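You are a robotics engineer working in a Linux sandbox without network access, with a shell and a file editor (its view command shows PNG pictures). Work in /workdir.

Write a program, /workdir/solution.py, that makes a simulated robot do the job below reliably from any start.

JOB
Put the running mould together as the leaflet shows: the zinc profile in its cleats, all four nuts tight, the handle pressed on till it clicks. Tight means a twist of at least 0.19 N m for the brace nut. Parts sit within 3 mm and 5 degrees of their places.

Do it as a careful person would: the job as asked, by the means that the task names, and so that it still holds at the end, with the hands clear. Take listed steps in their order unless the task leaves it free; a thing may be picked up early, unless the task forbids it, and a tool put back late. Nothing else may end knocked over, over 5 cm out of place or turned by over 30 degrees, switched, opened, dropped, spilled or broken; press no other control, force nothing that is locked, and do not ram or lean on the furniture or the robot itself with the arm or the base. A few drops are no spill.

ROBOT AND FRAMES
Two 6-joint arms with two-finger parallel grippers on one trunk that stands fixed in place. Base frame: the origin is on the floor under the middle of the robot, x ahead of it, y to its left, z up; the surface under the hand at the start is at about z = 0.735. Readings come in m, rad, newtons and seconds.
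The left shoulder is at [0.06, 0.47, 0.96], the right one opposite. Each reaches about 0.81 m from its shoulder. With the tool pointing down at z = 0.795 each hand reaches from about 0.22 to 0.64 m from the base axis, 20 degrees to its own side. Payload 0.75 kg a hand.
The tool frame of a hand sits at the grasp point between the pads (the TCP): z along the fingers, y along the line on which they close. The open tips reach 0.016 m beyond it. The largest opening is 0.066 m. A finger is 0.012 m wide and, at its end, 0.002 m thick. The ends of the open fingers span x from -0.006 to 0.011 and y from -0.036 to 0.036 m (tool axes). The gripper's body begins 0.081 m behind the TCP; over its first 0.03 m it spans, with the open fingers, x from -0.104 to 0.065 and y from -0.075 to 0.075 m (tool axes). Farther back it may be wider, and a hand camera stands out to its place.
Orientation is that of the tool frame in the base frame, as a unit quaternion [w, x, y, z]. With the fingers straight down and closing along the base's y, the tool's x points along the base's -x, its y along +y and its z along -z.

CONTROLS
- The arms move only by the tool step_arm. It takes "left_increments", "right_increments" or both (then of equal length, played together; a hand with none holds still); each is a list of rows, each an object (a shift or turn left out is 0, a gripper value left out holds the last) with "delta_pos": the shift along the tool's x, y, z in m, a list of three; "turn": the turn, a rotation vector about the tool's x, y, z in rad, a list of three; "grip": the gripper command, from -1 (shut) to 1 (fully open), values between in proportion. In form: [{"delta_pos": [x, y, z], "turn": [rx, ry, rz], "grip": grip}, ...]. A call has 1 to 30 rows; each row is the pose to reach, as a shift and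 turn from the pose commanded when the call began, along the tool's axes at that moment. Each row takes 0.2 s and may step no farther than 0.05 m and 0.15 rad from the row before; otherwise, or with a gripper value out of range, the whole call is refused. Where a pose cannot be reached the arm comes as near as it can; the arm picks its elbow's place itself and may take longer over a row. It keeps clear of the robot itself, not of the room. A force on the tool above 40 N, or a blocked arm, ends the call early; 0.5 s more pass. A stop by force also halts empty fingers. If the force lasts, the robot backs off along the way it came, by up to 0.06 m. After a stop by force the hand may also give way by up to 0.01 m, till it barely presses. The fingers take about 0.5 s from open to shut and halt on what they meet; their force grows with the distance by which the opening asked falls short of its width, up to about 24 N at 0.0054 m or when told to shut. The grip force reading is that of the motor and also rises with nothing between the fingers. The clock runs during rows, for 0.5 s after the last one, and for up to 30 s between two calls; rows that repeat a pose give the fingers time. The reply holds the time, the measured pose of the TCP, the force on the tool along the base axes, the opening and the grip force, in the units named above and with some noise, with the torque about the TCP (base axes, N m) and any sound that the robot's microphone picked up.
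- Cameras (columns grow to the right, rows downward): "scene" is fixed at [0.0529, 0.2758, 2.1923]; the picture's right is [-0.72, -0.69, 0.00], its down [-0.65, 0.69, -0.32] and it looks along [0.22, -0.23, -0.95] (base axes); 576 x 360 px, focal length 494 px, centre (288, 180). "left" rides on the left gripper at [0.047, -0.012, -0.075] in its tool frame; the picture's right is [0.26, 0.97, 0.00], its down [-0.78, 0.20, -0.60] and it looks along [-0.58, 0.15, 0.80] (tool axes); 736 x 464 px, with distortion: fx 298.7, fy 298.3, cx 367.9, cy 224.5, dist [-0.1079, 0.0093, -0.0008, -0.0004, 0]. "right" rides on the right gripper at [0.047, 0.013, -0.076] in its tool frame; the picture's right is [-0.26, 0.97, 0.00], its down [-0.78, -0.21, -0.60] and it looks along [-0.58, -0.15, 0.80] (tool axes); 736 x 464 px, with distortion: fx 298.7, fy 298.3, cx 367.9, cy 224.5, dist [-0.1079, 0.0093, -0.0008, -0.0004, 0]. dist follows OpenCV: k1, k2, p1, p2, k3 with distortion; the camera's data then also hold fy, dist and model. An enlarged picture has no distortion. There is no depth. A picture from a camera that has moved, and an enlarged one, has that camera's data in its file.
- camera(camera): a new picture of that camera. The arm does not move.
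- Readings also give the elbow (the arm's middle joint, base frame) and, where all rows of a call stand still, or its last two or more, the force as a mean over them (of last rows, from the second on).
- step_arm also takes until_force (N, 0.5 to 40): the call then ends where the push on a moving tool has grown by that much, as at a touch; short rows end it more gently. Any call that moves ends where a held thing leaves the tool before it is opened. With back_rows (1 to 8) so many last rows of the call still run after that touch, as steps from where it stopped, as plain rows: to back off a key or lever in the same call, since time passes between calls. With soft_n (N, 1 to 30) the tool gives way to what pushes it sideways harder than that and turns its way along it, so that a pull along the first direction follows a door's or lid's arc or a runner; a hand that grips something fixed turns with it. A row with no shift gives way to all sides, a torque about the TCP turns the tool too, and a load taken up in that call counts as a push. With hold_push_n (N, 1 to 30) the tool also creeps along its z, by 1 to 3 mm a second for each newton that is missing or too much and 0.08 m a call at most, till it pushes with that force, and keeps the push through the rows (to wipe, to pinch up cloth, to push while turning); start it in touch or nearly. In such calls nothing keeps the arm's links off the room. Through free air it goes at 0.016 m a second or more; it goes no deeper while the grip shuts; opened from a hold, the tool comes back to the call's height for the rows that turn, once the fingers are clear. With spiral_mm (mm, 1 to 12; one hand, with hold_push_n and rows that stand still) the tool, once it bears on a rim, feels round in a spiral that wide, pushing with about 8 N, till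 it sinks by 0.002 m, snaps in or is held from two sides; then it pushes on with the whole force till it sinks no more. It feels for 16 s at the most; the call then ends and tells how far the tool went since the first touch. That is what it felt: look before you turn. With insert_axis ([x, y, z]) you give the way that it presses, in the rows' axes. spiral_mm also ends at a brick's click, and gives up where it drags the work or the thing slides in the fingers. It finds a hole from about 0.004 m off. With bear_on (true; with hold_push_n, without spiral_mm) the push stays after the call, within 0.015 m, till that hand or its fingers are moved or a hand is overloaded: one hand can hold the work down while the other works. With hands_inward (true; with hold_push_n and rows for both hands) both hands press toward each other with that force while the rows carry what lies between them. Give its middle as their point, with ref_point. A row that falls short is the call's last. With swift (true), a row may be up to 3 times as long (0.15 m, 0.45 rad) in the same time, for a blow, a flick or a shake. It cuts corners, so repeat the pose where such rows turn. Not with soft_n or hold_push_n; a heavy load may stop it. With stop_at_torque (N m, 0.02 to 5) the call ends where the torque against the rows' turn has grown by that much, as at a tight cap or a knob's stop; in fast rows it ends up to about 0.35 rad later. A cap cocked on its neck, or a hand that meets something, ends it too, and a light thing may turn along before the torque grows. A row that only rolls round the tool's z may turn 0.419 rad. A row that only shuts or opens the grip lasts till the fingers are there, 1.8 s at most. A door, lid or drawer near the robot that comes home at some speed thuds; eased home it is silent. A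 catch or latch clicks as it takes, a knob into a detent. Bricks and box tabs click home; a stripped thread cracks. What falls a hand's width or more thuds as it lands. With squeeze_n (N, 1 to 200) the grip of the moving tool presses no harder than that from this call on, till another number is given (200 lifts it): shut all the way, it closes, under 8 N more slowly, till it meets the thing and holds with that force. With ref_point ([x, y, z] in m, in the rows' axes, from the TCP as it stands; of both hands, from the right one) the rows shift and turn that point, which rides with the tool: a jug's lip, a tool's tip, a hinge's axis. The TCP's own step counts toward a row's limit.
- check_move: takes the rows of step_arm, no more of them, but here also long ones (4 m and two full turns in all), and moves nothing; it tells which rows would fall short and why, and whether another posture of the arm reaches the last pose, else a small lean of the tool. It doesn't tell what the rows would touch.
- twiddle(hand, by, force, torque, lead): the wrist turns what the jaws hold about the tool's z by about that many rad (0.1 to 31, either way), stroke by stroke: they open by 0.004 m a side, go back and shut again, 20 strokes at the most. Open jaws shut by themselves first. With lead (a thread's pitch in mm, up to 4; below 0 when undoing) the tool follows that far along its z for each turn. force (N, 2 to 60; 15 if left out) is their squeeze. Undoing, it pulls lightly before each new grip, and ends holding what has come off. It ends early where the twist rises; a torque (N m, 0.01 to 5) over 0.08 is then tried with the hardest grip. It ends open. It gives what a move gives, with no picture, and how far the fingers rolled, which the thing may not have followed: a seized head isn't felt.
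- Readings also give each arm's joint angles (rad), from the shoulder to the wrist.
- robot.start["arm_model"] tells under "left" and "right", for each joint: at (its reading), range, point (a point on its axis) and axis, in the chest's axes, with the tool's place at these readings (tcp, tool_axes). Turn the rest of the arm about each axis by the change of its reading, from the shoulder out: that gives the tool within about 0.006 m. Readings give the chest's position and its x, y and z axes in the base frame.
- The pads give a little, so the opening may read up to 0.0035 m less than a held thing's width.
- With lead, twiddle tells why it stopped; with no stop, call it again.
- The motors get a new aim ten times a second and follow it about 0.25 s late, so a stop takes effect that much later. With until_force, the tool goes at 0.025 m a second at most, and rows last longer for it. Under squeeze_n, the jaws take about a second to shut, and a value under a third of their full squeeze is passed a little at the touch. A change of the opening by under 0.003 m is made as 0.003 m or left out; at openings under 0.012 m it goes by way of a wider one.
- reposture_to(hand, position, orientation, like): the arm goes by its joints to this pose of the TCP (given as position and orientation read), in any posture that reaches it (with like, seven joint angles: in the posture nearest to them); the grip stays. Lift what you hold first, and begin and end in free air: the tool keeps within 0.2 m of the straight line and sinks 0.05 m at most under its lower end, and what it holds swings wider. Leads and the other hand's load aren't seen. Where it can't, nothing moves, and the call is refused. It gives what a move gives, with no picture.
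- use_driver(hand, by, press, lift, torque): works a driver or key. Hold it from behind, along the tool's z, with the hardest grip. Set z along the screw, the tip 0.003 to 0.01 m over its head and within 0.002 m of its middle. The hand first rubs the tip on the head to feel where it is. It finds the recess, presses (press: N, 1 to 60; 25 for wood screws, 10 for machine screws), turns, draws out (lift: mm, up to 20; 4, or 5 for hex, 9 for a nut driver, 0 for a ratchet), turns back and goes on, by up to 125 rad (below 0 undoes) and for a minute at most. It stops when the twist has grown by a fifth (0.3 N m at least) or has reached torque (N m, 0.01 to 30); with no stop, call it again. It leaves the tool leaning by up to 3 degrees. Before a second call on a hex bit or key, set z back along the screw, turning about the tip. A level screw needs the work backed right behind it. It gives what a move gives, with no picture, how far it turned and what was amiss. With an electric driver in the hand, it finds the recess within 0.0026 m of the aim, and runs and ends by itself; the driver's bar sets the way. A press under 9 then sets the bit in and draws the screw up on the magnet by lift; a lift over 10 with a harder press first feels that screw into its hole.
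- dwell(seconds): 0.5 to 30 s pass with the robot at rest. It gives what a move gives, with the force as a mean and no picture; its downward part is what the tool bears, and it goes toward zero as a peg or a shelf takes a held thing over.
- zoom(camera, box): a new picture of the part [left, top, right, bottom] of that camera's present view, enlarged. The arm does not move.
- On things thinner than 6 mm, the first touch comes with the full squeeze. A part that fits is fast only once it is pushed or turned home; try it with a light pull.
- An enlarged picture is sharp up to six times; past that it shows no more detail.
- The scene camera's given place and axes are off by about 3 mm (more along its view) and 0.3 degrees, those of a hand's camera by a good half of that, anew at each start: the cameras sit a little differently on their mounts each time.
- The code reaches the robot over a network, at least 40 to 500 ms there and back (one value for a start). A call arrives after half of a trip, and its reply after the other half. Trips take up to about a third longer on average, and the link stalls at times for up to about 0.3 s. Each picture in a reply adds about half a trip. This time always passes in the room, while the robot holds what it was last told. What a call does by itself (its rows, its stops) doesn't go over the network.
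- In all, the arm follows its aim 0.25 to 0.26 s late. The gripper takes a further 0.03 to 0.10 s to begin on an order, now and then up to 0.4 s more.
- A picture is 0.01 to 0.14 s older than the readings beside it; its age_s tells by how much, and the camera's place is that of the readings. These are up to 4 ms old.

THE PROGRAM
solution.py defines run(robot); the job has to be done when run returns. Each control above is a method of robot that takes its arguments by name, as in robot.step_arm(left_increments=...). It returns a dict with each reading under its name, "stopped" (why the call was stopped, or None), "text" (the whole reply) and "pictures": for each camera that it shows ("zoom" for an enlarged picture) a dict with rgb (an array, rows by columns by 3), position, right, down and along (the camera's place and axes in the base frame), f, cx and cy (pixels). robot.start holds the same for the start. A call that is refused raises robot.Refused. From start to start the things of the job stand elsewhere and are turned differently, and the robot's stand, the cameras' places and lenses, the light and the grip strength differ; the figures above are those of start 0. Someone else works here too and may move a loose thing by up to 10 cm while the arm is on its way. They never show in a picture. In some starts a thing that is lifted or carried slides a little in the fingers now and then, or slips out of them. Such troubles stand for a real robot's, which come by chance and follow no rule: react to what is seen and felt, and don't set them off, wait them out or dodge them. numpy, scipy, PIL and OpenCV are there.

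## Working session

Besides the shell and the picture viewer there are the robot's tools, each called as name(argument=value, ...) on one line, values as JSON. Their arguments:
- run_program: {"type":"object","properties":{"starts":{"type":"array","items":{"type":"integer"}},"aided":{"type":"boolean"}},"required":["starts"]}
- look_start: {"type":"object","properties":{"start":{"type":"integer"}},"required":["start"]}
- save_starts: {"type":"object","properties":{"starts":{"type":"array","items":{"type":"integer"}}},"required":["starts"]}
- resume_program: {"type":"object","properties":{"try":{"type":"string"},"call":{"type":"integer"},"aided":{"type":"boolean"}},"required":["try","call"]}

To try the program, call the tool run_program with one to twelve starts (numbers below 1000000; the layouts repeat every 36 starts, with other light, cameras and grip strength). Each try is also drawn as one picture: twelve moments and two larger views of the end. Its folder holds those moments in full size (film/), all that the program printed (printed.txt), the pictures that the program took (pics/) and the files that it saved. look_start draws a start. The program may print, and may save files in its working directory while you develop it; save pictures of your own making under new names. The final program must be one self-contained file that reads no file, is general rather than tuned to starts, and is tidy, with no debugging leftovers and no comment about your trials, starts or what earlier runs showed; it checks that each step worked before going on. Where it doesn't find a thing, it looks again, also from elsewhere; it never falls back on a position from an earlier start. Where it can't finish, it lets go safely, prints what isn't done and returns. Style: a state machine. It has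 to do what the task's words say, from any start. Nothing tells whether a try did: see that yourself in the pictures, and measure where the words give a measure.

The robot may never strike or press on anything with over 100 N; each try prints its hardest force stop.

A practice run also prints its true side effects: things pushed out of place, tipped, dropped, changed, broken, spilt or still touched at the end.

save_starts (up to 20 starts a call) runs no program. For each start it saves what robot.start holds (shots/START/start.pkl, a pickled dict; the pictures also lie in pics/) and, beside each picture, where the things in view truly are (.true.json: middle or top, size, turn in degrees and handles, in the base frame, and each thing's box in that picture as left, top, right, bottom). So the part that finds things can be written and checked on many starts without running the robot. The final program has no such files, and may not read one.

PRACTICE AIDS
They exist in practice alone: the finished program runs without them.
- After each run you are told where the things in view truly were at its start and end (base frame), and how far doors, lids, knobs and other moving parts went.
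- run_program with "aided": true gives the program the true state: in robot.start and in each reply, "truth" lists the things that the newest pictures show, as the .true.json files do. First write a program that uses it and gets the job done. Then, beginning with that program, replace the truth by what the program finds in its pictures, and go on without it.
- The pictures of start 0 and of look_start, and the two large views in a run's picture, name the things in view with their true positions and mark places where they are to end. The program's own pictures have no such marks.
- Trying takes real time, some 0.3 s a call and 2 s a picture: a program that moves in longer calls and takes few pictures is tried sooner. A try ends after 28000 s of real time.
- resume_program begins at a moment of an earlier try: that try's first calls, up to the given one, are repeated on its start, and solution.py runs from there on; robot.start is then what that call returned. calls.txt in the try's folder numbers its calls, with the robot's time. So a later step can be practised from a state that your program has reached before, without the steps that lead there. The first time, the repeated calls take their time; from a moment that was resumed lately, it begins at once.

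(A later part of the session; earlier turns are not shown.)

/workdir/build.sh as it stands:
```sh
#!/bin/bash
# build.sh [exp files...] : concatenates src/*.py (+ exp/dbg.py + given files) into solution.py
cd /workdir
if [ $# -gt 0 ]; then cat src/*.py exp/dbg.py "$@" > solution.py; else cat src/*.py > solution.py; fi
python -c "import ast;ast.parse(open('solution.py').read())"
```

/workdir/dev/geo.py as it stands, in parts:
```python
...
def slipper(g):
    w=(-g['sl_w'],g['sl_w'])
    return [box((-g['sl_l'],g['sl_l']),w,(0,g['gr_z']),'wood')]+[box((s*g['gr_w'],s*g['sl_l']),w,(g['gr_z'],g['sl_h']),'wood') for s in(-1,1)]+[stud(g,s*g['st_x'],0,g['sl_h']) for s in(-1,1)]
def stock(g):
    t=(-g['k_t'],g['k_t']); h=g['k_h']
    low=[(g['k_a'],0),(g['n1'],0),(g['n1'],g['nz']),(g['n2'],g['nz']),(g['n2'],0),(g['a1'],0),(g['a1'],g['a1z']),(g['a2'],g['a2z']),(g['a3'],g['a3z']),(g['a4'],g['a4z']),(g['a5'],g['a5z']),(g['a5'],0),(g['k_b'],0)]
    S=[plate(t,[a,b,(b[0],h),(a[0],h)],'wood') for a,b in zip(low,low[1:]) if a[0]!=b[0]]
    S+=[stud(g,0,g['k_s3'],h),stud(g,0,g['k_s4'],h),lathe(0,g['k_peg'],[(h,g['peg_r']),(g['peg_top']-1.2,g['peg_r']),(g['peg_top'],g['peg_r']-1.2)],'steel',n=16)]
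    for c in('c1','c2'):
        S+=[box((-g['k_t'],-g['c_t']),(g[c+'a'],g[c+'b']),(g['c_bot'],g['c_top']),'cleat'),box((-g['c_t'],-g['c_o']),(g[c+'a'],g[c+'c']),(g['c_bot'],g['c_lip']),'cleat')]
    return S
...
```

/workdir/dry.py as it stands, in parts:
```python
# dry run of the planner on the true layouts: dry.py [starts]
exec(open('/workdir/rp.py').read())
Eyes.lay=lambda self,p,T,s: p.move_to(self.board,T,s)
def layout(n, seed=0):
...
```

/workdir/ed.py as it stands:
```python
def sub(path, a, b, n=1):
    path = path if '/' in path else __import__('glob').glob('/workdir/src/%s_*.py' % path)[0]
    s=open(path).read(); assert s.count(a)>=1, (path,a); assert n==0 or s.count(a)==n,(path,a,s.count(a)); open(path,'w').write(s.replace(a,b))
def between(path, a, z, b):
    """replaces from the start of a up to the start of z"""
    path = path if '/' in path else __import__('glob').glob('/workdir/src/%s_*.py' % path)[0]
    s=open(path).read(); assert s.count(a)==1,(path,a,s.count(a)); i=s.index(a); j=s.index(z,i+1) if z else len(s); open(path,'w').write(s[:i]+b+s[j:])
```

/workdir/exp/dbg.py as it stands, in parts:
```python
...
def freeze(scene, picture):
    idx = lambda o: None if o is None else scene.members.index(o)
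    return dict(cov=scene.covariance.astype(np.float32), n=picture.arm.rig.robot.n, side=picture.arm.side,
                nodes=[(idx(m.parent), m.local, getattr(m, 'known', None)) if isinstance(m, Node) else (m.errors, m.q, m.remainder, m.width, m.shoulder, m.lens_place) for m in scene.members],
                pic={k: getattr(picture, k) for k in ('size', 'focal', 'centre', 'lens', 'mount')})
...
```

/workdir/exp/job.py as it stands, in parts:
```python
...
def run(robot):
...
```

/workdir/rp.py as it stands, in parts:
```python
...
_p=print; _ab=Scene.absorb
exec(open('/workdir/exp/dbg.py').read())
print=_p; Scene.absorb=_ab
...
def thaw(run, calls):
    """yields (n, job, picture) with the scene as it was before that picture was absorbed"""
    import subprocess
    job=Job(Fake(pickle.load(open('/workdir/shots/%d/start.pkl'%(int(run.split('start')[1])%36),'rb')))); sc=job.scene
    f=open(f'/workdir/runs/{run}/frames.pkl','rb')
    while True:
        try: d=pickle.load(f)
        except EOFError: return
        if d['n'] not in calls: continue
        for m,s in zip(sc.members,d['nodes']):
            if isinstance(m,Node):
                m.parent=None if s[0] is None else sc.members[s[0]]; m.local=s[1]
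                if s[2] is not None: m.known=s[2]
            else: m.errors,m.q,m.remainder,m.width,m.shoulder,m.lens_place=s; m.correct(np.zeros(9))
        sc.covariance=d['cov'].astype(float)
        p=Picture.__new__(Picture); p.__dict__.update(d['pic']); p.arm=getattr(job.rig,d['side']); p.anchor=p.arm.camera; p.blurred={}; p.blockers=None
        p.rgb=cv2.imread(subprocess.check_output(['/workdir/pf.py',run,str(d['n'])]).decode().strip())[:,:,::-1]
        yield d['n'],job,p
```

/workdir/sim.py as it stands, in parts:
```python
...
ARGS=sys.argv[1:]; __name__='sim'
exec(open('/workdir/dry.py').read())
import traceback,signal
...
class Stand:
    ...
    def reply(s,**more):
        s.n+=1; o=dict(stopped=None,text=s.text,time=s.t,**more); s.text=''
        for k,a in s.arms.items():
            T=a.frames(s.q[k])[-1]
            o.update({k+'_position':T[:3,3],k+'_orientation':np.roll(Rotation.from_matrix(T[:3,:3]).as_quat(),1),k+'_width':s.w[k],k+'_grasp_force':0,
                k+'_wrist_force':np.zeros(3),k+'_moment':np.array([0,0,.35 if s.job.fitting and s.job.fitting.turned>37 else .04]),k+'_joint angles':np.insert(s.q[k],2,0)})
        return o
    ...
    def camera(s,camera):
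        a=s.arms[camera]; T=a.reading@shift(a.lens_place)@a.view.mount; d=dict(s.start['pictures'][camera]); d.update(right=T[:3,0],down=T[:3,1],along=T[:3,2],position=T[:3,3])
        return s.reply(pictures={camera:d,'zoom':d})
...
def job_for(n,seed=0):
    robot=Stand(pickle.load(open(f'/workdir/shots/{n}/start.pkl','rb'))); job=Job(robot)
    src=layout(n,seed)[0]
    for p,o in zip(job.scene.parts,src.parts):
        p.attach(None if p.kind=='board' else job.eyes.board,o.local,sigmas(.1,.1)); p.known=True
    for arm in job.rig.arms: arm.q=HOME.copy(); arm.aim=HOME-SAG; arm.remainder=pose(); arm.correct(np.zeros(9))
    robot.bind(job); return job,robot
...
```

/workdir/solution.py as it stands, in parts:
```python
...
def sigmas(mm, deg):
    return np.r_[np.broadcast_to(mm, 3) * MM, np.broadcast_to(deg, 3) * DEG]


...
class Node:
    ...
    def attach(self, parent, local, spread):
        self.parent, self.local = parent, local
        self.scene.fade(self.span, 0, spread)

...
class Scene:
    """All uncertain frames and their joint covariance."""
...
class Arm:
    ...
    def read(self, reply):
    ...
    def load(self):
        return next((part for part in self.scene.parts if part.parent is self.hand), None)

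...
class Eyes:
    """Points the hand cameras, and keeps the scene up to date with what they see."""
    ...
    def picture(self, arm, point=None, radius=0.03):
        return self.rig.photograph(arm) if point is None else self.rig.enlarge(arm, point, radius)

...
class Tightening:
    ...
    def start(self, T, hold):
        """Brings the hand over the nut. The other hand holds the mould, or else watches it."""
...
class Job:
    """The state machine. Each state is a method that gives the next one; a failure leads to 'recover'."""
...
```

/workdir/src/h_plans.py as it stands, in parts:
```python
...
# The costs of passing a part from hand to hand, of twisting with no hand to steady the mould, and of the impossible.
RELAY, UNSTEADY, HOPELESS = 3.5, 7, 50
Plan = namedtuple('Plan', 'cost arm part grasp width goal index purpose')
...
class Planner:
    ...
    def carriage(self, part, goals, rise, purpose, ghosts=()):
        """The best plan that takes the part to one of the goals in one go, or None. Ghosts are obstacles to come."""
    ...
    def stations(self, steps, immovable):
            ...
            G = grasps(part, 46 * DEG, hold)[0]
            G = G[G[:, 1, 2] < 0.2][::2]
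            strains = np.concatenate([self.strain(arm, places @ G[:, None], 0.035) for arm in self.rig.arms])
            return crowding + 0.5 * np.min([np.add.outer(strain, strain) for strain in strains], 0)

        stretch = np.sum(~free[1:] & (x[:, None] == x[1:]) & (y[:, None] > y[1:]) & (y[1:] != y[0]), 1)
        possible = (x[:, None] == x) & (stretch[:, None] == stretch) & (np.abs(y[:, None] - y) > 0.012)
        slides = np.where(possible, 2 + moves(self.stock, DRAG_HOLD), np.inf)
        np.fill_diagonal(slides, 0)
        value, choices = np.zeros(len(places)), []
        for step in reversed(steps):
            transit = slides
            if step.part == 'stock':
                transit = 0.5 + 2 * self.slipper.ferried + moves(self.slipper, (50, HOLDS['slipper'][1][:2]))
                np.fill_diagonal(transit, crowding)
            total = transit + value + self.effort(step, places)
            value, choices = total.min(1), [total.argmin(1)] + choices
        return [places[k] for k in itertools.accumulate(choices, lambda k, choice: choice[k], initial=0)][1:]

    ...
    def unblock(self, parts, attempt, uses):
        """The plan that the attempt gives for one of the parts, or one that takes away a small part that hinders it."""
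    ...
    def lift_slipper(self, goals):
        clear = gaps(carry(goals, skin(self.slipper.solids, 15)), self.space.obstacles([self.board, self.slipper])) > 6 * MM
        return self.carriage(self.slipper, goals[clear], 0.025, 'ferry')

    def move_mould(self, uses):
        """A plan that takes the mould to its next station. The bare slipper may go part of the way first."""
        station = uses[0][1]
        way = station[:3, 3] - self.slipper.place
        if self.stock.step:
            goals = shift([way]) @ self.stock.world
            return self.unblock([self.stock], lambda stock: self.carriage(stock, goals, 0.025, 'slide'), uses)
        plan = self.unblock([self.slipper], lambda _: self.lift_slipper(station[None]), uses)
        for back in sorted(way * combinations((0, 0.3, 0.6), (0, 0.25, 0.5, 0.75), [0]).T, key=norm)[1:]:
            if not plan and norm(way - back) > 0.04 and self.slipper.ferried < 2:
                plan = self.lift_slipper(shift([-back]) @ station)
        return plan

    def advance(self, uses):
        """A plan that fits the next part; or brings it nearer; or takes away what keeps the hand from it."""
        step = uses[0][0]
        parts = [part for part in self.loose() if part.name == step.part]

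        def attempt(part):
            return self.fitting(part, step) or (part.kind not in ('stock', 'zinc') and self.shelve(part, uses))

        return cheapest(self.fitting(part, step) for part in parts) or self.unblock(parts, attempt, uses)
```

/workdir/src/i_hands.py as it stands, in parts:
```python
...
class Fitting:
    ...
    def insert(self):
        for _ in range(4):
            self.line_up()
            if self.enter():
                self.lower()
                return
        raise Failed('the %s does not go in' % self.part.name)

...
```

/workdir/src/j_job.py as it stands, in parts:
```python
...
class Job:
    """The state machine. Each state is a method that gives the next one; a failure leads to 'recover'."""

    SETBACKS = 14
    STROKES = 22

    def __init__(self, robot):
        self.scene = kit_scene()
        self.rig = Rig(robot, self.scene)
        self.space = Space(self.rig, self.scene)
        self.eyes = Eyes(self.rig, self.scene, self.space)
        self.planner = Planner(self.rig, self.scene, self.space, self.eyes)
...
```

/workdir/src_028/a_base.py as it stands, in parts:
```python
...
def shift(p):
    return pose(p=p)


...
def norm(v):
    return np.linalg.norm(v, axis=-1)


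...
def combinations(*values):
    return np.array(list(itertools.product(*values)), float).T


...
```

```bash
cd /workdir && cat > /tmp/e7.py <<'EOF'
import sys; sys.path.insert(0,'/workdir')
from ed import *
between('h','''    def move_mould(self, uses):''','''    def advance(''','''    def move_mould(self, uses):
        """A plan that takes the mould to its next station or, if no hand can do that in one go, part of the way."""
        station, bare = uses[0][1], not self.stock.step
        way = station[:3, 3] - self.slipper.place

        def attempt(part, short=np.zeros(3)):
            if bare:
                return self.lift_slipper(shift([-short]) @ station)
            return self.carriage(part, shift([way - short]) @ part.world, 0.025, 'slide')

        part = self.slipper if bare else self.stock
        plan = self.unblock([part], attempt, uses)
        for short in sorted(way * combinations((0, 0.3, 0.6) if bare else [0], (0, 0.25, 0.5, 0.7), [0]).T, key=norm)[1:]:
            if not plan and norm(way - short) > 0.04 and not (bare and self.slipper.ferried > 2):
                plan = attempt(part, short)
        return plan

''')
sub('h','''        np.fill_diagonal(slides, 0)
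''','''        np.fill_diagonal(slides, 0)
        slides = np.array([(row[:, None] + slides).min(0) for row in slides])
''')
sub('h','RELAY, UNSTEADY, HOPELESS = 3.5, 7, 50','RELAY, UNSTEADY, HOPELESS = 3.5, 15, 50')
EOF
python /tmp/e7.py; export OMP_NUM_THREADS=1; (python sim.py 33 $(seq 0 16) > /tmp/a.txt 2>&1 & python sim.py $(seq 17 32) 34 35 > /tmp/b.txt 2>&1 & ) ; sleep 570; cut -c1-330 /tmp/a.txt /tmp/b.txt
```

```text
33 54s calls 1107 [nut:r>360,-520] [han:r>521,-503] [sli:r>463,-200] [sli:r>417,-200] sto:r zin:r pil:r [pil:l>340,40] pil:r [lon:l>400,60] lon:r [sho:l>380,40] sho:r [SLIDE>417,115] nut:l /lH26 nut:r /lH26 [SLIDE>417,55] nut:r /rH18 [nut:l>364,273] nut:l /rH18 han:r /l OK
0 37s calls 920 [sli:l>337,90] sto:r zin:r pil:l pil:l lon:l sho:l nut:l /lH26 nut:l /lH26 nut:r /rH18 nut:r /rH18 han:r /l OK
1 33s calls 918 [sli:l>337,90] sto:r zin:r pil:l pil:l lon:l sho:l nut:l /lH26 nut:l /lH26 nut:r /rH18 nut:r /rH18 han:r /l OK
2 57s calls 1002 [nut:l>560,540] [nut:r>240,-120] [nut:l>560,460] [han:l>281,303] [sli:l>337,90] sto:r zin:r pil:l pil:l lon:l sho:l nut:l /lH26 nut:l /lH26 nut:r /rH18 nut:l /rH18 han:l /l OK
3 39s calls 958 [nut:l>530,260] [sli:l>367,90] sto:r zin:r pil:l pil:l lon:l sho:l nut:l /lH26 nut:l /lH26 nut:r /rH18 nut:l /rH18 [han:r>589,-233] han:r /l OK
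4 38s calls 917 [sli:l>337,80] sto:r zin:r pil:l pil:l lon:l sho:l nut:l /lH26 nut:l /lH26 nut:r /rH18 nut:r /rH18 han:r /l OK
5 66s calls 1071 [nut:l>389,542] [nut:r>410,-320] [han:r>387,-199] [sli:l>467,45] sto:r zin:r [SLIDE>467,210] pil:l pil:l lon:l sho:l nut:l /lH26 nut:l /lH26 [SLIDE>467,0] nut:r /rH18 nut:r /rH18 [SLIDE>467,165] [han:r>390,-40] han:l /l OK
6 50s calls 953 [nut:r>310,-400] [sli:l>327,80] sto:r zin:r pil:l pil:l lon:l sho:l nut:l /lH26 nut:l /lH26 nut:r /rH18 nut:r /rH18 [han:r>509,-293] han:r /l OK
7 50s calls 983 [pil:l>310,310] [nut:l>510,390] [sli:l>367,90] sto:r zin:r pil:l pil:l lon:l sho:l nut:l /lH26 nut:l /lH26 nut:r /rH18 nut:r /rH18 [han:r>309,-473] han:r /l OK
8 36s calls 913 [sli:l>337,90] sto:r zin:r pil:l pil:l lon:l sho:l nut:l /lH26 nut:r /lH26 nut:r /rH18 nut:l /rH18 han:r /l OK
9 36s calls 923 [sli:l>367,75] sto:r zin:r pil:l pil:l lon:l sho:l nut:l /lH26 nut:l /lH26 nut:r /rH18 nut:r /rH18 han:r /l OK
10 36s calls 937 [pil:l>560,340] [sli:l>337,85] sto:r zin:r pil:l pil:l lon:l sho:l nut:l /lH26 nut:l /lH26 nut:r /rH18 nut:r /rH18 han:r /l OK
17 32s calls 934 [sli:l>337,80] sto:r zin:r pil:l pil:l lon:l sho:l nut:l /lH26 nut:l /lH26 nut:r /rH18 nut:r /rH18 [han:r>559,-293] han:r /l OK
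18 39s calls 969 [pil:l>310,300] [nut:l>510,340] [sli:r>367,40] sto:r zin:r [SLIDE>367,100] pil:l pil:r lon:l sho:l nut:l /lH26 nut:r /lH26 nut:l /rH18 nut:r /rH18 han:r /l OK
19 36s calls 939 [han:r>559,-403] [sli:l>337,80] sto:r zin:r pil:l pil:r lon:l sho:l nut:l /lH26 nut:l /lH26 nut:r /rH18 nut:r /rH18 han:r /l OK
20 44s calls 959 [nut:l>560,480] [han:l>356,247] [sli:l>337,90] sto:r zin:r pil:l pil:l lon:l sho:l nut:l /lH26 nut:l /lH26 nut:r /rH18 nut:l /rH18 han:l /l OK
21 40s calls 1023 [nut:l>480,440] [nut:r>500,-400] [han:r>658,-423] [sli:l>417,20] sto:r zin:r [SLIDE>417,200] pil:l pil:l lon:l sho:l nut:l /lH26 [SLIDE>417,50] nut:r /lH26 nut:r /rH18 nut:l /rH18 han:r /l OK
22 44s calls 1035 [pil:l>340,390] [pil:l>340,310] [nut:l>420,350] [nut:l>460,390] [sli:l>417,15] sto:r zin:r [SLIDE>417,150] pil:l pil:l lon:l sho:l nut:l /lH26 nut:l /lH26 [SLIDE>417,45] nut:r /rH18 nut:r /rH18 han:r /l OK
23 45s calls 958 [nut:r>400,-300] [han:r>559,-267] [sli:l>337,90] sto:r zin:r pil:l pil:l lon:l sho:l nut:l /lH26 nut:l /lH26 nut:r /rH18 nut:r /rH18 han:r /l OK
24 51s calls 942 [han:l>408,443] [sli:l>327,80] sto:r zin:r pil:l pil:l lon:l sho:l nut:l /lH26 nut:l /lH26 nut:r /rH18 nut:r /rH18 han:l /l OK
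25 43s calls 981 [pil:l>360,310] [sli:l>417,15] sto:r zin:r [SLIDE>417,150] pil:l pil:l lon:l sho:l nut:l /lH26 nut:l /lH26 [SLIDE>417,45] nut:r /rH18 nut:r /rH18 han:r /l OK
26 48s calls 930 [sli:r>367,40] sto:r zin:r [SLIDE>367,100] pil:l pil:l lon:l sho:l nut:l /lH26 nut:r /lH26 nut:r /rH18 nut:l /rH18 han:r /l OK
27 46s calls 959 [pil:l>260,280] [sli:l>337,70] [nut:r>280,-340] sto:r zin:r pil:l pil:l lon:l sho:l nut:l /lH26 nut:r /lH26 nut:r /rH18 nut:r /rH18 han:r /l OK
28 43s calls 961 [nut:r>400,-300] [han:l>356,247] [sli:l>337,90] sto:r zin:r pil:l pil:l lon:l sho:l nut:l /lH26 nut:l /lH26 nut:r /rH18 nut:r /rH18 han:l /l OK
29 46s calls 926 [sli:l>417,140] sto:r zin:r pil:l pil:l lon:l sho:l nut:l /lH26 nut:l /lH26 [SLIDE>417,80] nut:r /rH18 nut:r /rH18 han:r /l OK
```

```bash
cd /workdir && sleep 200; tail -n +13 /tmp/a.txt | cut -c1-330;  tail -n +14 /tmp/b.txt | cut -c1-330; grep -l "slipped" runs/*/log.txt; grep -h "Setback" runs/02[5-8]*/log.txt | sort | uniq -c | sort -rn | head -20
```

```text
11 55s calls 952 [pil:l>310,320] [sli:r>367,40] sto:r zin:r [SLIDE>367,100] pil:l pil:l lon:l sho:l nut:l /lH26 nut:r /lH26 nut:r /rH18 nut:r /rH18 han:r /l OK
12 52s calls 1044 [pil:l>340,470] [nut:l>500,470] [nut:r>500,-350] [han:r>658,-373] [sli:l>417,25] sto:r zin:r [SLIDE>417,220] pil:l pil:l lon:l sho:l nut:l /lH26 [SLIDE>417,55] nut:l /lH26 nut:r /rH18 nut:r /rH18 han:r /l OK
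13 52s calls 1004 [nut:l>440,470] [han:r>658,-373] [sli:l>417,25] sto:r zin:r [SLIDE>417,220] pil:l pil:l lon:l sho:l nut:l /lH26 [SLIDE>417,55] nut:l /lH26 nut:r /rH18 nut:r /rH18 han:r /l OK
14 62s calls 998 [nut:r>420,-350] [nut:l>560,470] [han:r>276,-317] [sli:l>337,85] sto:r zin:r pil:l pil:l lon:l sho:l nut:l /lH26 nut:l /lH26 nut:r /rH18 nut:l /rH18 [han:r>519,-303] han:r /l OK
30 40s calls 957 [pil:l>320,270] [sli:l>337,90] sto:r zin:r pil:l pil:l lon:l sho:l nut:l /lH26 nut:l /lH26 nut:r /rH18 nut:r /rH18 [han:r>539,-413] han:r /l OK
31 76s calls 1105 [pil:l>520,440] [nut:l>638,422] [nut:r>340,-80] [han:l>402,403] [pil:l>340,380] [nut:l>440,440] [nut:r>340,-140] [sli:l>417,20] sto:r zin:r [SLIDE>417,200] pil:l pil:l lon:l sho:l nut:l /lH26 [SLIDE>417,50] nut:l /lH26 nut:r /rH18 nut:r /rH18 han:l /l OK
32 44s calls 938 [pil:l>310,290] [sli:l>367,90] sto:r zin:r pil:l pil:l lon:l sho:l nut:l /lH26 nut:l /lH26 nut:r /rH18 nut:r /rH18 han:r /l OK
34 51s calls 940 [han:r>520,-202] [sli:l>327,80] sto:r zin:r pil:l pil:l lon:l sho:l nut:l /lH26 nut:r /lH26 nut:r /rH18 nut:r /rH18 han:r /l OK
runs/026_start3/log.txt
     13 Setback in tighten: no hand reaches there from above
     12 Setback in pick: the nut is not where it was
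      8 Setback in tighten: the fingers did not get hold of the slipper
      7 Setback in check: the nut is not on its seat
      6 Setback in fit: the nut does not go in
      5 Setback in pick: the nut has moved
      4 Setback in tighten: the nut is stuck above the brace
      4 Setback in press: the handle is not pressed home
      3 Setback in search: no free way for the left hand
      3 Setback in pick: out of the left hand's reach
      2 Setback in slide: the mould does not slide to its place
      2 Setback in fit: the slipper is not where it was
      1 Setback in tighten: the fingers did not get hold of the nut
      1 Setback in tighten: out of the right hand's reach
      1 Setback in slide: the stock has moved
      1 Setback in slide: the slipper is not where it was
      1 Setback in slide: the fingers did not get hold of the stock
      1 Setback in pick: the nut slipped out of the fingers
      1 Setback in pick: the fingers did not get hold of the nut
```

```bash
cd /workdir && sleep 45; tail -n 2 /tmp/a.txt | cut -c1-250; tail -n 1 /tmp/b.txt | cut -c1-250; pkill -f sim.py; sed -i 's/SETBACKS = 14/SETBACKS = 18/' src/j_job.py; grep -n "RESUME =" exp/job.py; ./build.sh exp/job.py && rm -rf runs/01[0-9]_* runs/02[0-4]_* 2>/dev/null
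```

```text
15 55s calls 938 [han:l>289,323] [sli:l>367,90] sto:r zin:r pil:l pil:l lon:l sho:l nut:l /lH26 nut:l /lH26 nut:r /rH18 nut:r /rH18 han:l /l OK
16 52s calls 958 [nut:l>540,320] [nut:l>560,260] [sli:l>337,85] sto:r zin:r pil:l pil:l lon:l sho:l nut:l /lH26 nut:l /lH26 nut:r /rH18 nut:r /rH18 han:r /l OK
35 71s calls 1059 [pil:l>340,310] [nut:l>440,390] [nut:r>340,-150] [sli:l>417,15] sto:r zin:r [SLIDE>417,150] pil:l pil:l lon:l sho:l nut:l /lH26 nut:r /lH26 [SLIDE>417,45] nut:r /rH18 [nut:l>408,347] nut:l /rH18 [han:r>540,-470] han:r /l OK
35:RESUME = None
```

run_program(starts=[69,41,54,60,71,44,64,70,38,67], aided=true)

```text
start 69: the program ran to its end; ended at 0 s after 1 calls; force stops 0; side effects: none; picture: runs/029_start69/film.png
truly, at the start (base frame, m): stock middle [0.586, -0.41, 0.797], turned -90.0 degrees; zinc profile middle [0.506, -0.385, 0.795], turned -90.0 degrees; pillar middle [0.411, 0.038, 0.774], turned 41.0 degrees; long brace middle [0.595, 0.21, 0.757], turned -89.0 degrees; pillar middle [0.419, 0.306, 0.774], turned -12.0 degrees; short brace middle [0.535, 0.21, 0.757], turned -92.0 degrees; brace nut middle [0.689, 0.189, 0.747], turned -151.0 degrees; brace nut middle [0.34, 0.186, 0.752], turned -108.0 degrees; brace nut middle [0.541, -0.407, 0.752], turned -3.0 degrees; brace nut middle [0.456, -0.155, 0.752], turned 57.0 degrees; red handle middle [0.486, -0.256, 0.758], turned -82.0 degrees; running mould work board middle [0.5, -0.09, 0.749], turned -90.0 degrees; slipper middle [0.495, -0.02, 0.797], turned -90.0 degrees
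truly, at the end (base frame, m): stock middle [0.586, -0.41, 0.797], turned -90.0 degrees; zinc profile middle [0.506, -0.385, 0.795], turned -90.0 degrees; pillar middle [0.411, 0.038, 0.774], turned 41.0 degrees; long brace middle [0.595, 0.21, 0.757], turned -89.0 degrees; pillar middle [0.419, 0.306, 0.774], turned -12.0 degrees; short brace middle [0.535, 0.21, 0.757], turned -92.0 degrees; brace nut middle [0.689, 0.189, 0.747], turned -151.0 degrees; brace nut middle [0.34, 0.186, 0.752], turned -108.0 degrees; brace nut middle [0.541, -0.407, 0.752], turned -3.0 degrees; brace nut middle [0.456, -0.155, 0.752], turned 57.0 degrees; red handle middle [0.486, -0.256, 0.758], turned -82.0 degrees; running mould work board middle [0.5, -0.09, 0.749], turned -90.0 degrees; slipper middle [0.495, -0.02, 0.797], turned -90.0 degrees
CRASH te = state()
  File "solution.py", line 2589, in g
    try: r = f(self)
             ~^^^^^^
  File "solution.py", line 2278, in survey
    eyes.find_board()
    ~~~~~~~~~~~~~~~^^
  File "solution.py", line 1205, in find_board
    board.known = self.lock_on(picture)
                  ~~~~~~~~~~~~^^^^^^^^^
  File "solution.py", line 1164, in lock_on
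    shares = {part.kind: share for part, share in scene.absorb(picture).items() if share is not None}
                                                  ~~~~~~~~~~~~^^^^^^^^^
  File "solution.py", line 2543, in absorb
    robot = picture.arm.rig.robot; n = robot.n
            ^^^^^^^^^^^^^^^
AttributeError: 'Overhead' object has no attribute 'rig'

start 41: the program ran to its end; ended at 1 s after 1 calls; force stops 0; side effects: none; picture: runs/029_start41/film.png
truly, at the start (base frame, m): stock middle [0.636, -0.21, 0.797], turned -90.0 degrees; zinc profile middle [0.556, -0.185, 0.795], turned -90.0 degrees; pillar middle [0.43, 0.286, 0.774], turned 123.0 degrees; long brace middle [0.645, 0.41, 0.757], turned -89.0 degrees; pillar middle [0.532, 0.276, 0.774], turned -36.0 degrees; short brace middle [0.585, 0.41, 0.757], turned -92.0 degrees; brace nut middle [0.361, 0.225, 0.747], turned -154.0 degrees; brace nut middle [0.478, 0.503, 0.752], turned 39.0 degrees; brace nut middle [0.517, -0.105, 0.752], turned 58.0 degrees; brace nut middle [0.675, -0.151, 0.752], turned 92.0 degrees; red handle middle [0.456, -0.145, 0.758], turned -105.0 degrees; slipper middle [0.545, 0.18, 0.797], turned -90.0 degrees; running mould work board middle [0.55, 0.11, 0.749], turned -90.0 degrees
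truly, at the end (base frame, m): stock middle [0.636, -0.21, 0.797], turned -90.0 degrees; zinc profile middle [0.556, -0.185, 0.795], turned -90.0 degrees; pillar middle [0.43, 0.286, 0.774], turned 123.0 degrees; long brace middle [0.645, 0.41, 0.757], turned -89.0 degrees; pillar middle [0.532, 0.276, 0.774], turned -36.0 degrees; short brace middle [0.585, 0.41, 0.757], turned -92.0 degrees; brace nut middle [0.361, 0.225, 0.747], turned -154.0 degrees; brace nut middle [0.478, 0.503, 0.752], turned 39.0 degrees; brace nut middle [0.517, -0.105, 0.752], turned 58.0 degrees; brace nut middle [0.675, -0.151, 0.752], turned 92.0 degrees; red handle middle [0.456, -0.145, 0.758], turned -105.0 degrees; slipper middle [0.545, 0.18, 0.797], turned -90.0 degrees; running mould work board middle [0.55, 0.11, 0.749], turned -90.0 degrees
CRASH te = state()
  File "solution.py", line 2589, in g
    try: r = f(self)
             ~^^^^^^
  File "solution.py", line 2278, in survey
    eyes.find_board()
    ~~~~~~~~~~~~~~~^^
  File "solution.py", line 1205, in find_board
    board.known = self.lock_on(picture)
                  ~~~~~~~~~~~~^^^^^^^^^
  File "solution.py", line 1164, in lock_on
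    shares = {part.kind: share for part, share in scene.absorb(picture).items() if share is not None}
                                                  ~~~~~~~~~~~~^^^^^^^^^
  File "solution.py", line 2543, in absorb
    robot = picture.arm.rig.robot; n = robot.n
            ^^^^^^^^^^^^^^^
AttributeError: 'Overhead' object has no attribute 'rig'

start 54: the program ran to its end; ended at 0 s after 1 calls; force stops 0; side effects: none; picture: runs/029_start54/film.png
truly, at the start (base frame, m): stock middle [0.536, -0.41, 0.797], turned -90.0 degrees; zinc profile middle [0.456, -0.385, 0.795], turned -90.0 degrees; pillar middle [0.34, 0.129, 0.774], turned 80.0 degrees; long brace middle [0.545, 0.21, 0.757], turned -89.0 degrees; pillar middle [0.499, -0.134, 0.774], turned -26.0 degrees; short brace middle [0.485, 0.21, 0.757], turned -92.0 degrees; brace nut middle [0.623, 0.148, 0.752], turned -40.0 degrees; brace nut middle [0.281, 0.08, 0.752], turned 46.0 degrees; brace nut middle [0.484, -0.247, 0.752], turned 28.0 degrees; brace nut middle [0.645, -0.353, 0.747], turned 98.0 degrees; red handle middle [0.398, -0.27, 0.758], turned 58.0 degrees; slipper middle [0.445, -0.02, 0.797], turned -90.0 degrees; running mould work board middle [0.45, -0.09, 0.749], turned -90.0 degrees
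truly, at the end (base frame, m): stock middle [0.536, -0.41, 0.797], turned -90.0 degrees; zinc profile middle [0.456, -0.385, 0.795], turned -90.0 degrees; pillar middle [0.34, 0.129, 0.774], turned 80.0 degrees; long brace middle [0.545, 0.21, 0.757], turned -89.0 degrees; pillar middle [0.499, -0.134, 0.774], turned -26.0 degrees; short brace middle [0.485, 0.21, 0.757], turned -92.0 degrees; brace nut middle [0.623, 0.148, 0.752], turned -40.0 degrees; brace nut middle [0.281, 0.08, 0.752], turned 46.0 degrees; brace nut middle [0.484, -0.247, 0.752], turned 28.0 degrees; brace nut middle [0.645, -0.353, 0.747], turned 98.0 degrees; red handle middle [0.398, -0.27, 0.758], turned 58.0 degrees; slipper middle [0.445, -0.02, 0.797], turned -90.0 degrees; running mould work board middle [0.45, -0.09, 0.749], turned -90.0 degrees
CRASH te = state()
  File "solution.py", line 2589, in g
    try: r = f(self)
             ~^^^^^^
  File "solution.py", line 2278, in survey
    eyes.find_board()
    ~~~~~~~~~~~~~~~^^
  File "solution.py", line 1205, in find_board
    board.known = self.lock_on(picture)
                  ~~~~~~~~~~~~^^^^^^^^^
  File "solution.py", line 1164, in lock_on
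    shares = {part.kind: share for part, share in scene.absorb(picture).items() if share is not None}
                                                  ~~~~~~~~~~~~^^^^^^^^^
  File "solution.py", line 2543, in absorb
    robot = picture.arm.rig.robot; n = robot.n
            ^^^^^^^^^^^^^^^
AttributeError: 'Overhead' object has no attribute 'rig'

start 60: the program ran to its end; ended at 0 s after 1 calls; force stops 0; side effects: none; picture: runs/029_start60/film.png
truly, at the start (base frame, m): stock middle [0.436, -0.31, 0.797], turned -90.0 degrees; zinc profile middle [0.356, -0.285, 0.795], turned -90.0 degrees; pillar middle [0.309, 0.459, 0.774], turned -72.0 degrees; long brace middle [0.445, 0.31, 0.757], turned -89.0 degrees; pillar middle [0.496, 0.311, 0.774], turned -131.0 degrees; short brace middle [0.385, 0.31, 0.757], turned -92.0 degrees; brace nut middle [0.238, 0.188, 0.752], turned 125.0 degrees; brace nut middle [0.324, 0.177, 0.752], turned 116.0 degrees; brace nut middle [0.31, -0.308, 0.752], turned -35.0 degrees; brace nut middle [0.2, -0.224, 0.752], turned -57.0 degrees; red handle middle [0.314, -0.153, 0.758], turned -134.0 degrees; running mould work board middle [0.35, 0.01, 0.749], turned -90.0 degrees; slipper middle [0.345, 0.08, 0.797], turned -90.0 degrees; leaflet middle [0.709, 0.098, 0.868], turned -93.0 degrees
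truly, at the end (base frame, m): stock middle [0.436, -0.31, 0.797], turned -90.0 degrees; zinc profile middle [0.356, -0.285, 0.795], turned -90.0 degrees; pillar middle [0.309, 0.459, 0.774], turned -72.0 degrees; long brace middle [0.445, 0.31, 0.757], turned -89.0 degrees; pillar middle [0.496, 0.311, 0.774], turned -131.0 degrees; short brace middle [0.385, 0.31, 0.757], turned -92.0 degrees; brace nut middle [0.238, 0.188, 0.752], turned 125.0 degrees; brace nut middle [0.324, 0.177, 0.752], turned 116.0 degrees; brace nut middle [0.31, -0.308, 0.752], turned -35.0 degrees; brace nut middle [0.2, -0.224, 0.752], turned -57.0 degrees; red handle middle [0.314, -0.153, 0.758], turned -134.0 degrees; running mould work board middle [0.35, 0.01, 0.749], turned -90.0 degrees; slipper middle [0.345, 0.08, 0.797], turned -90.0 degrees; leaflet middle [0.709, 0.098, 0.868], turned -93.0 degrees
CRASH te = state()
  File "solution.py", line 2589, in g
    try: r = f(self)
             ~^^^^^^
  File "solution.py", line 2278, in survey
    eyes.find_board()
    ~~~~~~~~~~~~~~~^^
  File "solution.py", line 1205, in find_board
    board.known = self.lock_on(picture)
                  ~~~~~~~~~~~~^^^^^^^^^
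  File "solution.py", line 1164, in lock_on
    shares = {part.kind: share for part, share in scene.absorb(picture).items() if share is not None}
                                                  ~~~~~~~~~~~~^^^^^^^^^
  File "solution.py", line 2543, in absorb
    robot = picture.arm.rig.robot; n = robot.n
            ^^^^^^^^^^^^^^^
AttributeError: 'Overhead' object has no attribute 'rig'

start 71: the program ran to its end; ended at 0 s after 1 calls; force stops 0; side effects: none; picture: runs/029_start71/film.png
truly, at the start (base frame, m): stock middle [0.586, -0.36, 0.797], turned -90.0 degrees; zinc profile middle [0.506, -0.335, 0.795], turned -90.0 degrees; pillar middle [0.408, 0.313, 0.774], turned 38.0 degrees; long brace middle [0.595, 0.26, 0.757], turned -89.0 degrees; pillar middle [0.346, 0.179, 0.774], turned 12.0 degrees; short brace middle [0.535, 0.26, 0.757], turned -92.0 degrees; brace nut middle [0.33, 0.059, 0.752], turned -116.0 degrees; brace nut middle [0.696, 0.24, 0.747], turned 94.0 degrees; brace nut middle [0.539, -0.315, 0.752], turned -54.0 degrees; brace nut middle [0.459, -0.122, 0.752], turned 49.0 degrees; red handle middle [0.605, -0.212, 0.758], turned 38.0 degrees; running mould work board middle [0.5, -0.04, 0.749], turned -90.0 degrees; slipper middle [0.495, 0.03, 0.797], turned -90.0 degrees
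truly, at the end (base frame, m): stock middle [0.586, -0.36, 0.797], turned -90.0 degrees; zinc profile middle [0.506, -0.335, 0.795], turned -90.0 degrees; pillar middle [0.408, 0.313, 0.774], turned 38.0 degrees; long brace middle [0.595, 0.26, 0.757], turned -89.0 degrees; pillar middle [0.346, 0.179, 0.774], turned 12.0 degrees; short brace middle [0.535, 0.26, 0.757], turned -92.0 degrees; brace nut middle [0.33, 0.059, 0.752], turned -116.0 degrees; brace nut middle [0.696, 0.24, 0.747], turned 94.0 degrees; brace nut middle [0.539, -0.315, 0.752], turned -54.0 degrees; brace nut middle [0.459, -0.122, 0.752], turned 49.0 degrees; red handle middle [0.605, -0.212, 0.758], turned 38.0 degrees; running mould work board middle [0.5, -0.04, 0.749], turned -90.0 degrees; slipper middle [0.495, 0.03, 0.797], turned -90.0 degrees
CRASH te = state()
  File "solution.py", line 2589, in g
    try: r = f(self)
             ~^^^^^^
  File "solution.py", line 2278, in survey
    eyes.find_board()
    ~~~~~~~~~~~~~~~^^
  File "solution.py", line 1205, in find_board
    board.known = self.lock_on(picture)
                  ~~~~~~~~~~~~^^^^^^^^^
  File "solution.py", line 1164, in lock_on
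    shares = {part.kind: share for part, share in scene.absorb(picture).items() if share is not None}
                                                  ~~~~~~~~~~~~^^^^^^^^^
  File "solution.py", line 2543, in absorb
    robot = picture.arm.rig.robot; n = robot.n
            ^^^^^^^^^^^^^^^
AttributeError: 'Overhead' object has no attribute 'rig'

start 44: the program ran to its end; ended at 0 s after 1 calls; force stops 0; side effects: none; picture: runs/029_start44/film.png
truly, at the start (base frame, m): stock middle [0.486, -0.36, 0.797], turned -90.0 degrees; zinc profile middle [0.406, -0.335, 0.795], turned -90.0 degrees; pillar middle [0.229, 0.331, 0.774], turned -166.0 degrees; long brace middle [0.495, 0.26, 0.757], turned -89.0 degrees; pillar middle [0.623, 0.205, 0.745], turned 87.0 degrees; short brace middle [0.435, 0.26, 0.757], turned -92.0 degrees; brace nut middle [0.52, 0.105, 0.752], turned 162.0 degrees; brace nut middle [0.353, 0.385, 0.752], turned -63.0 degrees; brace nut middle [0.368, -0.224, 0.752], turned -46.0 degrees; brace nut middle [0.27, -0.181, 0.752], turned 18.0 degrees; red handle middle [0.449, -0.172, 0.758], turned 20.0 degrees; slipper middle [0.395, 0.03, 0.797], turned -90.0 degrees; running mould work board middle [0.4, -0.04, 0.749], turned -90.0 degrees
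truly, at the end (base frame, m): stock middle [0.486, -0.36, 0.797], turned -90.0 degrees; zinc profile middle [0.406, -0.335, 0.795], turned -90.0 degrees; pillar middle [0.229, 0.331, 0.774], turned -166.0 degrees; long brace middle [0.495, 0.26, 0.757], turned -89.0 degrees; pillar middle [0.623, 0.205, 0.745], turned 87.0 degrees; short brace middle [0.435, 0.26, 0.757], turned -92.0 degrees; brace nut middle [0.52, 0.105, 0.752], turned 162.0 degrees; brace nut middle [0.353, 0.385, 0.752], turned -63.0 degrees; brace nut middle [0.368, -0.224, 0.752], turned -46.0 degrees; brace nut middle [0.27, -0.181, 0.752], turned 18.0 degrees; red handle middle [0.449, -0.172, 0.758], turned 20.0 degrees; slipper middle [0.395, 0.03, 0.797], turned -90.0 degrees; running mould work board middle [0.4, -0.04, 0.749], turned -90.0 degrees
CRASH te = state()
  File "solution.py", line 2589, in g
    try: r = f(self)
             ~^^^^^^
  File "solution.py", line 2278, in survey
    eyes.find_board()
    ~~~~~~~~~~~~~~~^^
  File "solution.py", line 1205, in find_board
    board.known = self.lock_on(picture)
                  ~~~~~~~~~~~~^^^^^^^^^
  File "solution.py", line 1164, in lock_on
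    shares = {part.kind: share for part, share in scene.absorb(picture).items() if share is not None}
                                                  ~~~~~~~~~~~~^^^^^^^^^
  File "solution.py", line 2543, in absorb
    robot = picture.arm.rig.robot; n = robot.n
            ^^^^^^^^^^^^^^^
AttributeError: 'Overhead' object has no attribute 'rig'

start 64: the program ran to its end; ended at 0 s after 1 calls; force stops 0; side effects: none; picture: runs/029_start64/film.png
truly, at the start (base frame, m): stock middle [0.486, -0.21, 0.797], turned -90.0 degrees; zinc profile middle [0.406, -0.185, 0.795], turned -90.0 degrees; pillar middle [0.317, 0.306, 0.774], turned 120.0 degrees; long brace middle [0.495, 0.41, 0.757], turned -89.0 degrees; pillar middle [0.629, 0.431, 0.745], turned 90.0 degrees; short brace middle [0.435, 0.41, 0.757], turned -92.0 degrees; brace nut middle [0.251, 0.549, 0.752], turned -113.0 degrees; brace nut middle [0.248, 0.352, 0.752], turned -175.0 degrees; brace nut middle [0.31, -0.15, 0.752], turned -23.0 degrees; brace nut middle [0.222, -0.101, 0.752], turned 177.0 degrees; red handle middle [0.39, -0.041, 0.758], turned -14.0 degrees; running mould work board middle [0.4, 0.11, 0.749], turned -90.0 degrees; slipper middle [0.395, 0.18, 0.797], turned -90.0 degrees
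truly, at the end (base frame, m): stock middle [0.486, -0.21, 0.797], turned -90.0 degrees; zinc profile middle [0.406, -0.185, 0.795], turned -90.0 degrees; pillar middle [0.317, 0.306, 0.774], turned 120.0 degrees; long brace middle [0.495, 0.41, 0.757], turned -89.0 degrees; pillar middle [0.629, 0.431, 0.745], turned 90.0 degrees; short brace middle [0.435, 0.41, 0.757], turned -92.0 degrees; brace nut middle [0.251, 0.549, 0.752], turned -113.0 degrees; brace nut middle [0.248, 0.352, 0.752], turned -175.0 degrees; brace nut middle [0.31, -0.15, 0.752], turned -23.0 degrees; brace nut middle [0.222, -0.101, 0.752], turned 177.0 degrees; red handle middle [0.39, -0.041, 0.758], turned -14.0 degrees; running mould work board middle [0.4, 0.11, 0.749], turned -90.0 degrees; slipper middle [0.395, 0.18, 0.797], turned -90.0 degrees
CRASH te = state()
  File "solution.py", line 2589, in g
    try: r = f(self)
             ~^^^^^^
  File "solution.py", line 2278, in survey
    eyes.find_board()
    ~~~~~~~~~~~~~~~^^
  File "solution.py", line 1205, in find_board
    board.known = self.lock_on(picture)
                  ~~~~~~~~~~~~^^^^^^^^^
  File "solution.py", line 1164, in lock_on
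    shares = {part.kind: share for part, share in scene.absorb(picture).items() if share is not None}
                                                  ~~~~~~~~~~~~^^^^^^^^^
  File "solution.py", line 2543, in absorb
    robot = picture.arm.rig.robot; n = robot.n
            ^^^^^^^^^^^^^^^
AttributeError: 'Overhead' object has no attribute 'rig'

start 70: the program ran to its end; ended at 0 s after 1 calls; force stops 0; side effects: none; picture: runs/029_start70/film.png
truly, at the start (base frame, m): stock middle [0.436, -0.31, 0.797], turned -90.0 degrees; zinc profile middle [0.356, -0.285, 0.795], turned -90.0 degrees; pillar middle [0.239, 0.23, 0.774], turned -23.0 degrees; long brace middle [0.445, 0.31, 0.757], turned -89.0 degrees; pillar middle [0.277, 0.377, 0.774], turned -170.0 degrees; short brace middle [0.385, 0.31, 0.757], turned -92.0 degrees; brace nut middle [0.522, 0.369, 0.752], turned -37.0 degrees; brace nut middle [0.529, 0.314, 0.752], turned -122.0 degrees; brace nut middle [0.307, -0.332, 0.752], turned 135.0 degrees; brace nut middle [0.209, -0.323, 0.752], turned -41.0 degrees; red handle middle [0.268, -0.148, 0.758], turned -69.0 degrees; slipper middle [0.345, 0.08, 0.797], turned -90.0 degrees; running mould work board middle [0.35, 0.01, 0.749], turned -90.0 degrees; leaflet middle [0.692, 0.018, 0.868], turned -89.0 degrees
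truly, at the end (base frame, m): stock middle [0.436, -0.31, 0.797], turned -90.0 degrees; zinc profile middle [0.356, -0.285, 0.795], turned -90.0 degrees; pillar middle [0.239, 0.23, 0.774], turned -23.0 degrees; long brace middle [0.445, 0.31, 0.757], turned -89.0 degrees; pillar middle [0.277, 0.377, 0.774], turned -170.0 degrees; short brace middle [0.385, 0.31, 0.757], turned -92.0 degrees; brace nut middle [0.522, 0.369, 0.752], turned -37.0 degrees; brace nut middle [0.529, 0.314, 0.752], turned -122.0 degrees; brace nut middle [0.307, -0.332, 0.752], turned 135.0 degrees; brace nut middle [0.209, -0.323, 0.752], turned -41.0 degrees; red handle middle [0.268, -0.148, 0.758], turned -69.0 degrees; slipper middle [0.345, 0.08, 0.797], turned -90.0 degrees; running mould work board middle [0.35, 0.01, 0.749], turned -90.0 degrees; leaflet middle [0.692, 0.018, 0.868], turned -89.0 degrees
CRASH te = state()
  File "solution.py", line 2589, in g
    try: r = f(self)
             ~^^^^^^
  File "solution.py", line 2278, in survey
    eyes.find_board()
    ~~~~~~~~~~~~~~~^^
  File "solution.py", line 1205, in find_board
    board.known = self.lock_on(picture)
                  ~~~~~~~~~~~~^^^^^^^^^
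  File "solution.py", line 1164, in lock_on
    shares = {part.kind: share for part, share in scene.absorb(picture).items() if share is not None}
                                                  ~~~~~~~~~~~~^^^^^^^^^
  File "solution.py", line 2543, in absorb
    robot = picture.arm.rig.robot; n = robot.n
            ^^^^^^^^^^^^^^^
AttributeError: 'Overhead' object has no attribute 'rig'

start 38: the program ran to its end; ended at 1 s after 1 calls; force stops 0; side effects: none; picture: runs/029_start38/film.png
truly, at the start (base frame, m): stock middle [0.486, -0.21, 0.797], turned -90.0 degrees; zinc profile middle [0.406, -0.185, 0.795], turned -90.0 degrees; pillar middle [0.288, 0.243, 0.774], turned -34.0 degrees; long brace middle [0.495, 0.41, 0.757], turned -89.0 degrees; pillar middle [0.545, 0.383, 0.774], turned -79.0 degrees; short brace middle [0.435, 0.41, 0.757], turned -92.0 degrees; brace nut middle [0.233, 0.231, 0.752], turned 64.0 degrees; brace nut middle [0.261, 0.086, 0.752], turned 92.0 degrees; brace nut middle [0.316, -0.096, 0.752], turned 157.0 degrees; brace nut middle [0.324, -0.018, 0.752], turned 97.0 degrees; red handle middle [0.404, -0.055, 0.758], turned 170.0 degrees; running mould work board middle [0.4, 0.11, 0.749], turned -90.0 degrees; slipper middle [0.395, 0.18, 0.797], turned -90.0 degrees
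truly, at the end (base frame, m): stock middle [0.486, -0.21, 0.797], turned -90.0 degrees; zinc profile middle [0.406, -0.185, 0.795], turned -90.0 degrees; pillar middle [0.288, 0.243, 0.774], turned -34.0 degrees; long brace middle [0.495, 0.41, 0.757], turned -89.0 degrees; pillar middle [0.545, 0.383, 0.774], turned -79.0 degrees; short brace middle [0.435, 0.41, 0.757], turned -92.0 degrees; brace nut middle [0.233, 0.231, 0.752], turned 64.0 degrees; brace nut middle [0.261, 0.086, 0.752], turned 92.0 degrees; brace nut middle [0.316, -0.096, 0.752], turned 157.0 degrees; brace nut middle [0.324, -0.018, 0.752], turned 97.0 degrees; red handle middle [0.404, -0.055, 0.758], turned 170.0 degrees; running mould work board middle [0.4, 0.11, 0.749], turned -90.0 degrees; slipper middle [0.395, 0.18, 0.797], turned -90.0 degrees
CRASH te = state()
  File "solution.py", line 2589, in g
    try: r = f(self)
             ~^^^^^^
  File "solution.py", line 2278, in survey
    eyes.find_board()
    ~~~~~~~~~~~~~~~^^
  File "solution.py", line 1205, in find_board
    board.known = self.lock_on(picture)
                  ~~~~~~~~~~~~^^^^^^^^^
  File "solution.py", line 1164, in lock_on
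    shares = {part.kind: share for part, share in scene.absorb(picture).items() if share is not None}
                                                  ~~~~~~~~~~~~^^^^^^^^^
  File "solution.py", line 2543, in absorb
    robot = picture.arm.rig.robot; n = robot.n
            ^^^^^^^^^^^^^^^
AttributeError: 'Overhead' object has no attribute 'rig'

start 67: the program ran to its end; ended at 0 s after 1 calls; force stops 0; side effects: none; picture: runs/029_start67/film.png
truly, at the start (base frame, m): stock middle [0.586, -0.31, 0.797], turned -90.0 degrees; zinc profile middle [0.506, -0.285, 0.795], turned -90.0 degrees; pillar middle [0.358, 0.227, 0.774], turned 103.0 degrees; long brace middle [0.595, 0.31, 0.757], turned -89.0 degrees; pillar middle [0.369, 0.021, 0.774], turned 28.0 degrees; short brace middle [0.535, 0.31, 0.757], turned -92.0 degrees; brace nut middle [0.312, 0.145, 0.747], turned 144.0 degrees; brace nut middle [0.421, 0.194, 0.752], turned -7.0 degrees; brace nut middle [0.466, -0.129, 0.752], turned 147.0 degrees; brace nut middle [0.447, -0.429, 0.752], turned -17.0 degrees; red handle middle [0.396, -0.132, 0.758], turned -132.0 degrees; slipper middle [0.495, 0.08, 0.797], turned -90.0 degrees; running mould work board middle [0.5, 0.01, 0.749], turned -90.0 degrees
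truly, at the end (base frame, m): stock middle [0.586, -0.31, 0.797], turned -90.0 degrees; zinc profile middle [0.506, -0.285, 0.795], turned -90.0 degrees; pillar middle [0.358, 0.227, 0.774], turned 103.0 degrees; long brace middle [0.595, 0.31, 0.757], turned -89.0 degrees; pillar middle [0.369, 0.021, 0.774], turned 28.0 degrees; short brace middle [0.535, 0.31, 0.757], turned -92.0 degrees; brace nut middle [0.312, 0.145, 0.747], turned 144.0 degrees; brace nut middle [0.421, 0.194, 0.752], turned -7.0 degrees; brace nut middle [0.466, -0.129, 0.752], turned 147.0 degrees; brace nut middle [0.447, -0.429, 0.752], turned -17.0 degrees; red handle middle [0.396, -0.132, 0.758], turned -132.0 degrees; slipper middle [0.495, 0.08, 0.797], turned -90.0 degrees; running mould work board middle [0.5, 0.01, 0.749], turned -90.0 degrees
CRASH te = state()
  File "solution.py", line 2589, in g
    try: r = f(self)
             ~^^^^^^
  File "solution.py", line 2278, in survey
    eyes.find_board()
    ~~~~~~~~~~~~~~~^^
  File "solution.py", line 1205, in find_board
    board.known = self.lock_on(picture)
                  ~~~~~~~~~~~~^^^^^^^^^
  File "solution.py", line 1164, in lock_on
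    shares = {part.kind: share for part, share in scene.absorb(picture).items() if share is not None}
                                                  ~~~~~~~~~~~~^^^^^^^^^
  File "solution.py", line 2543, in absorb
    robot = picture.arm.rig.robot; n = robot.n
            ^^^^^^^^^^^^^^^
AttributeError: 'Overhead' object has no attribute 'rig'
```

```bash
cd /workdir && python - <<'EOF'
from ed import *
sub('/workdir/exp/dbg.py',"robot = picture.arm.rig.robot; n = robot.n","robot = self.arms[0].rig.robot; n = robot.n")
sub('/workdir/exp/dbg.py',"n=picture.arm.rig.robot.n,","n=scene.arms[0].rig.robot.n,")
sub('/workdir/rp.py',"p.arm=getattr(job.rig,d['side'])","p.arm=getattr(job.rig,d['side'].replace('scene','overhead'))")
EOF
cat > smoke.py <<'EOF'
# runs solution.py against the kinematic stand-in (fits faked) to catch crashes in the build and its hooks
import sys,os; A=sys.argv[1:]; sys.argv=sys.argv[:1]
exec(open('/workdir/sim.py').read())
import importlib.util; os.makedirs('/tmp/smoke',exist_ok=True); os.chdir('/tmp/smoke')
spec=importlib.util.spec_from_file_location('solution','/workdir/solution.py'); S=importlib.util.module_from_spec(spec); sys.modules['solution']=S; spec.loader.exec_module(S)
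n=int(A[0]); robot=Stand(pickle.load(open(f'/workdir/shots/{n}/start.pkl','rb'))); src=layout(n)[0]
cam=robot.camera; robot.camera=lambda camera: robot.reply(pictures=robot.start['pictures']) if camera=='scene' else cam(camera)
init=S.Job.__init__
def bind(self,r): init(self,r); robot.bind(self)
S.Job.__init__=bind
fb=S.Eyes.find_board
def find_board(self): fb(self); S.Scene.fit=Scene.fit; S.DRAW=False
S.Eyes.find_board=find_board
def search(self,pictures):
    for p,o in zip(self.scene.parts,src.parts):
        if not p.known: p.attach(self.board,o.local,sigmas(.1,.1)); p.known=True
    return np.zeros((0,3))
S.Eyes.search=search
S.run(robot)
EOF
./build.sh exp/job.py && OMP_NUM_THREADS=1 python smoke.py 0 2>&1 | tail -12; tail -3 /tmp/smoke/log.txt; rm -rf runs/029*
```

```text
The running mould is together.
      pic 953 l f298 boar:0.90 slip:0.90 long:0.90 stoc:0.90 zinc:0.90 shor:0.90 pill:0.90 hand:0.90 pill:0.90 nut:0.90 nut:0.90 nut:0.90 nut:0.90 leaf:0.90
The running mould is together.
END call 954 t 726 cpu 62 mem 198
```

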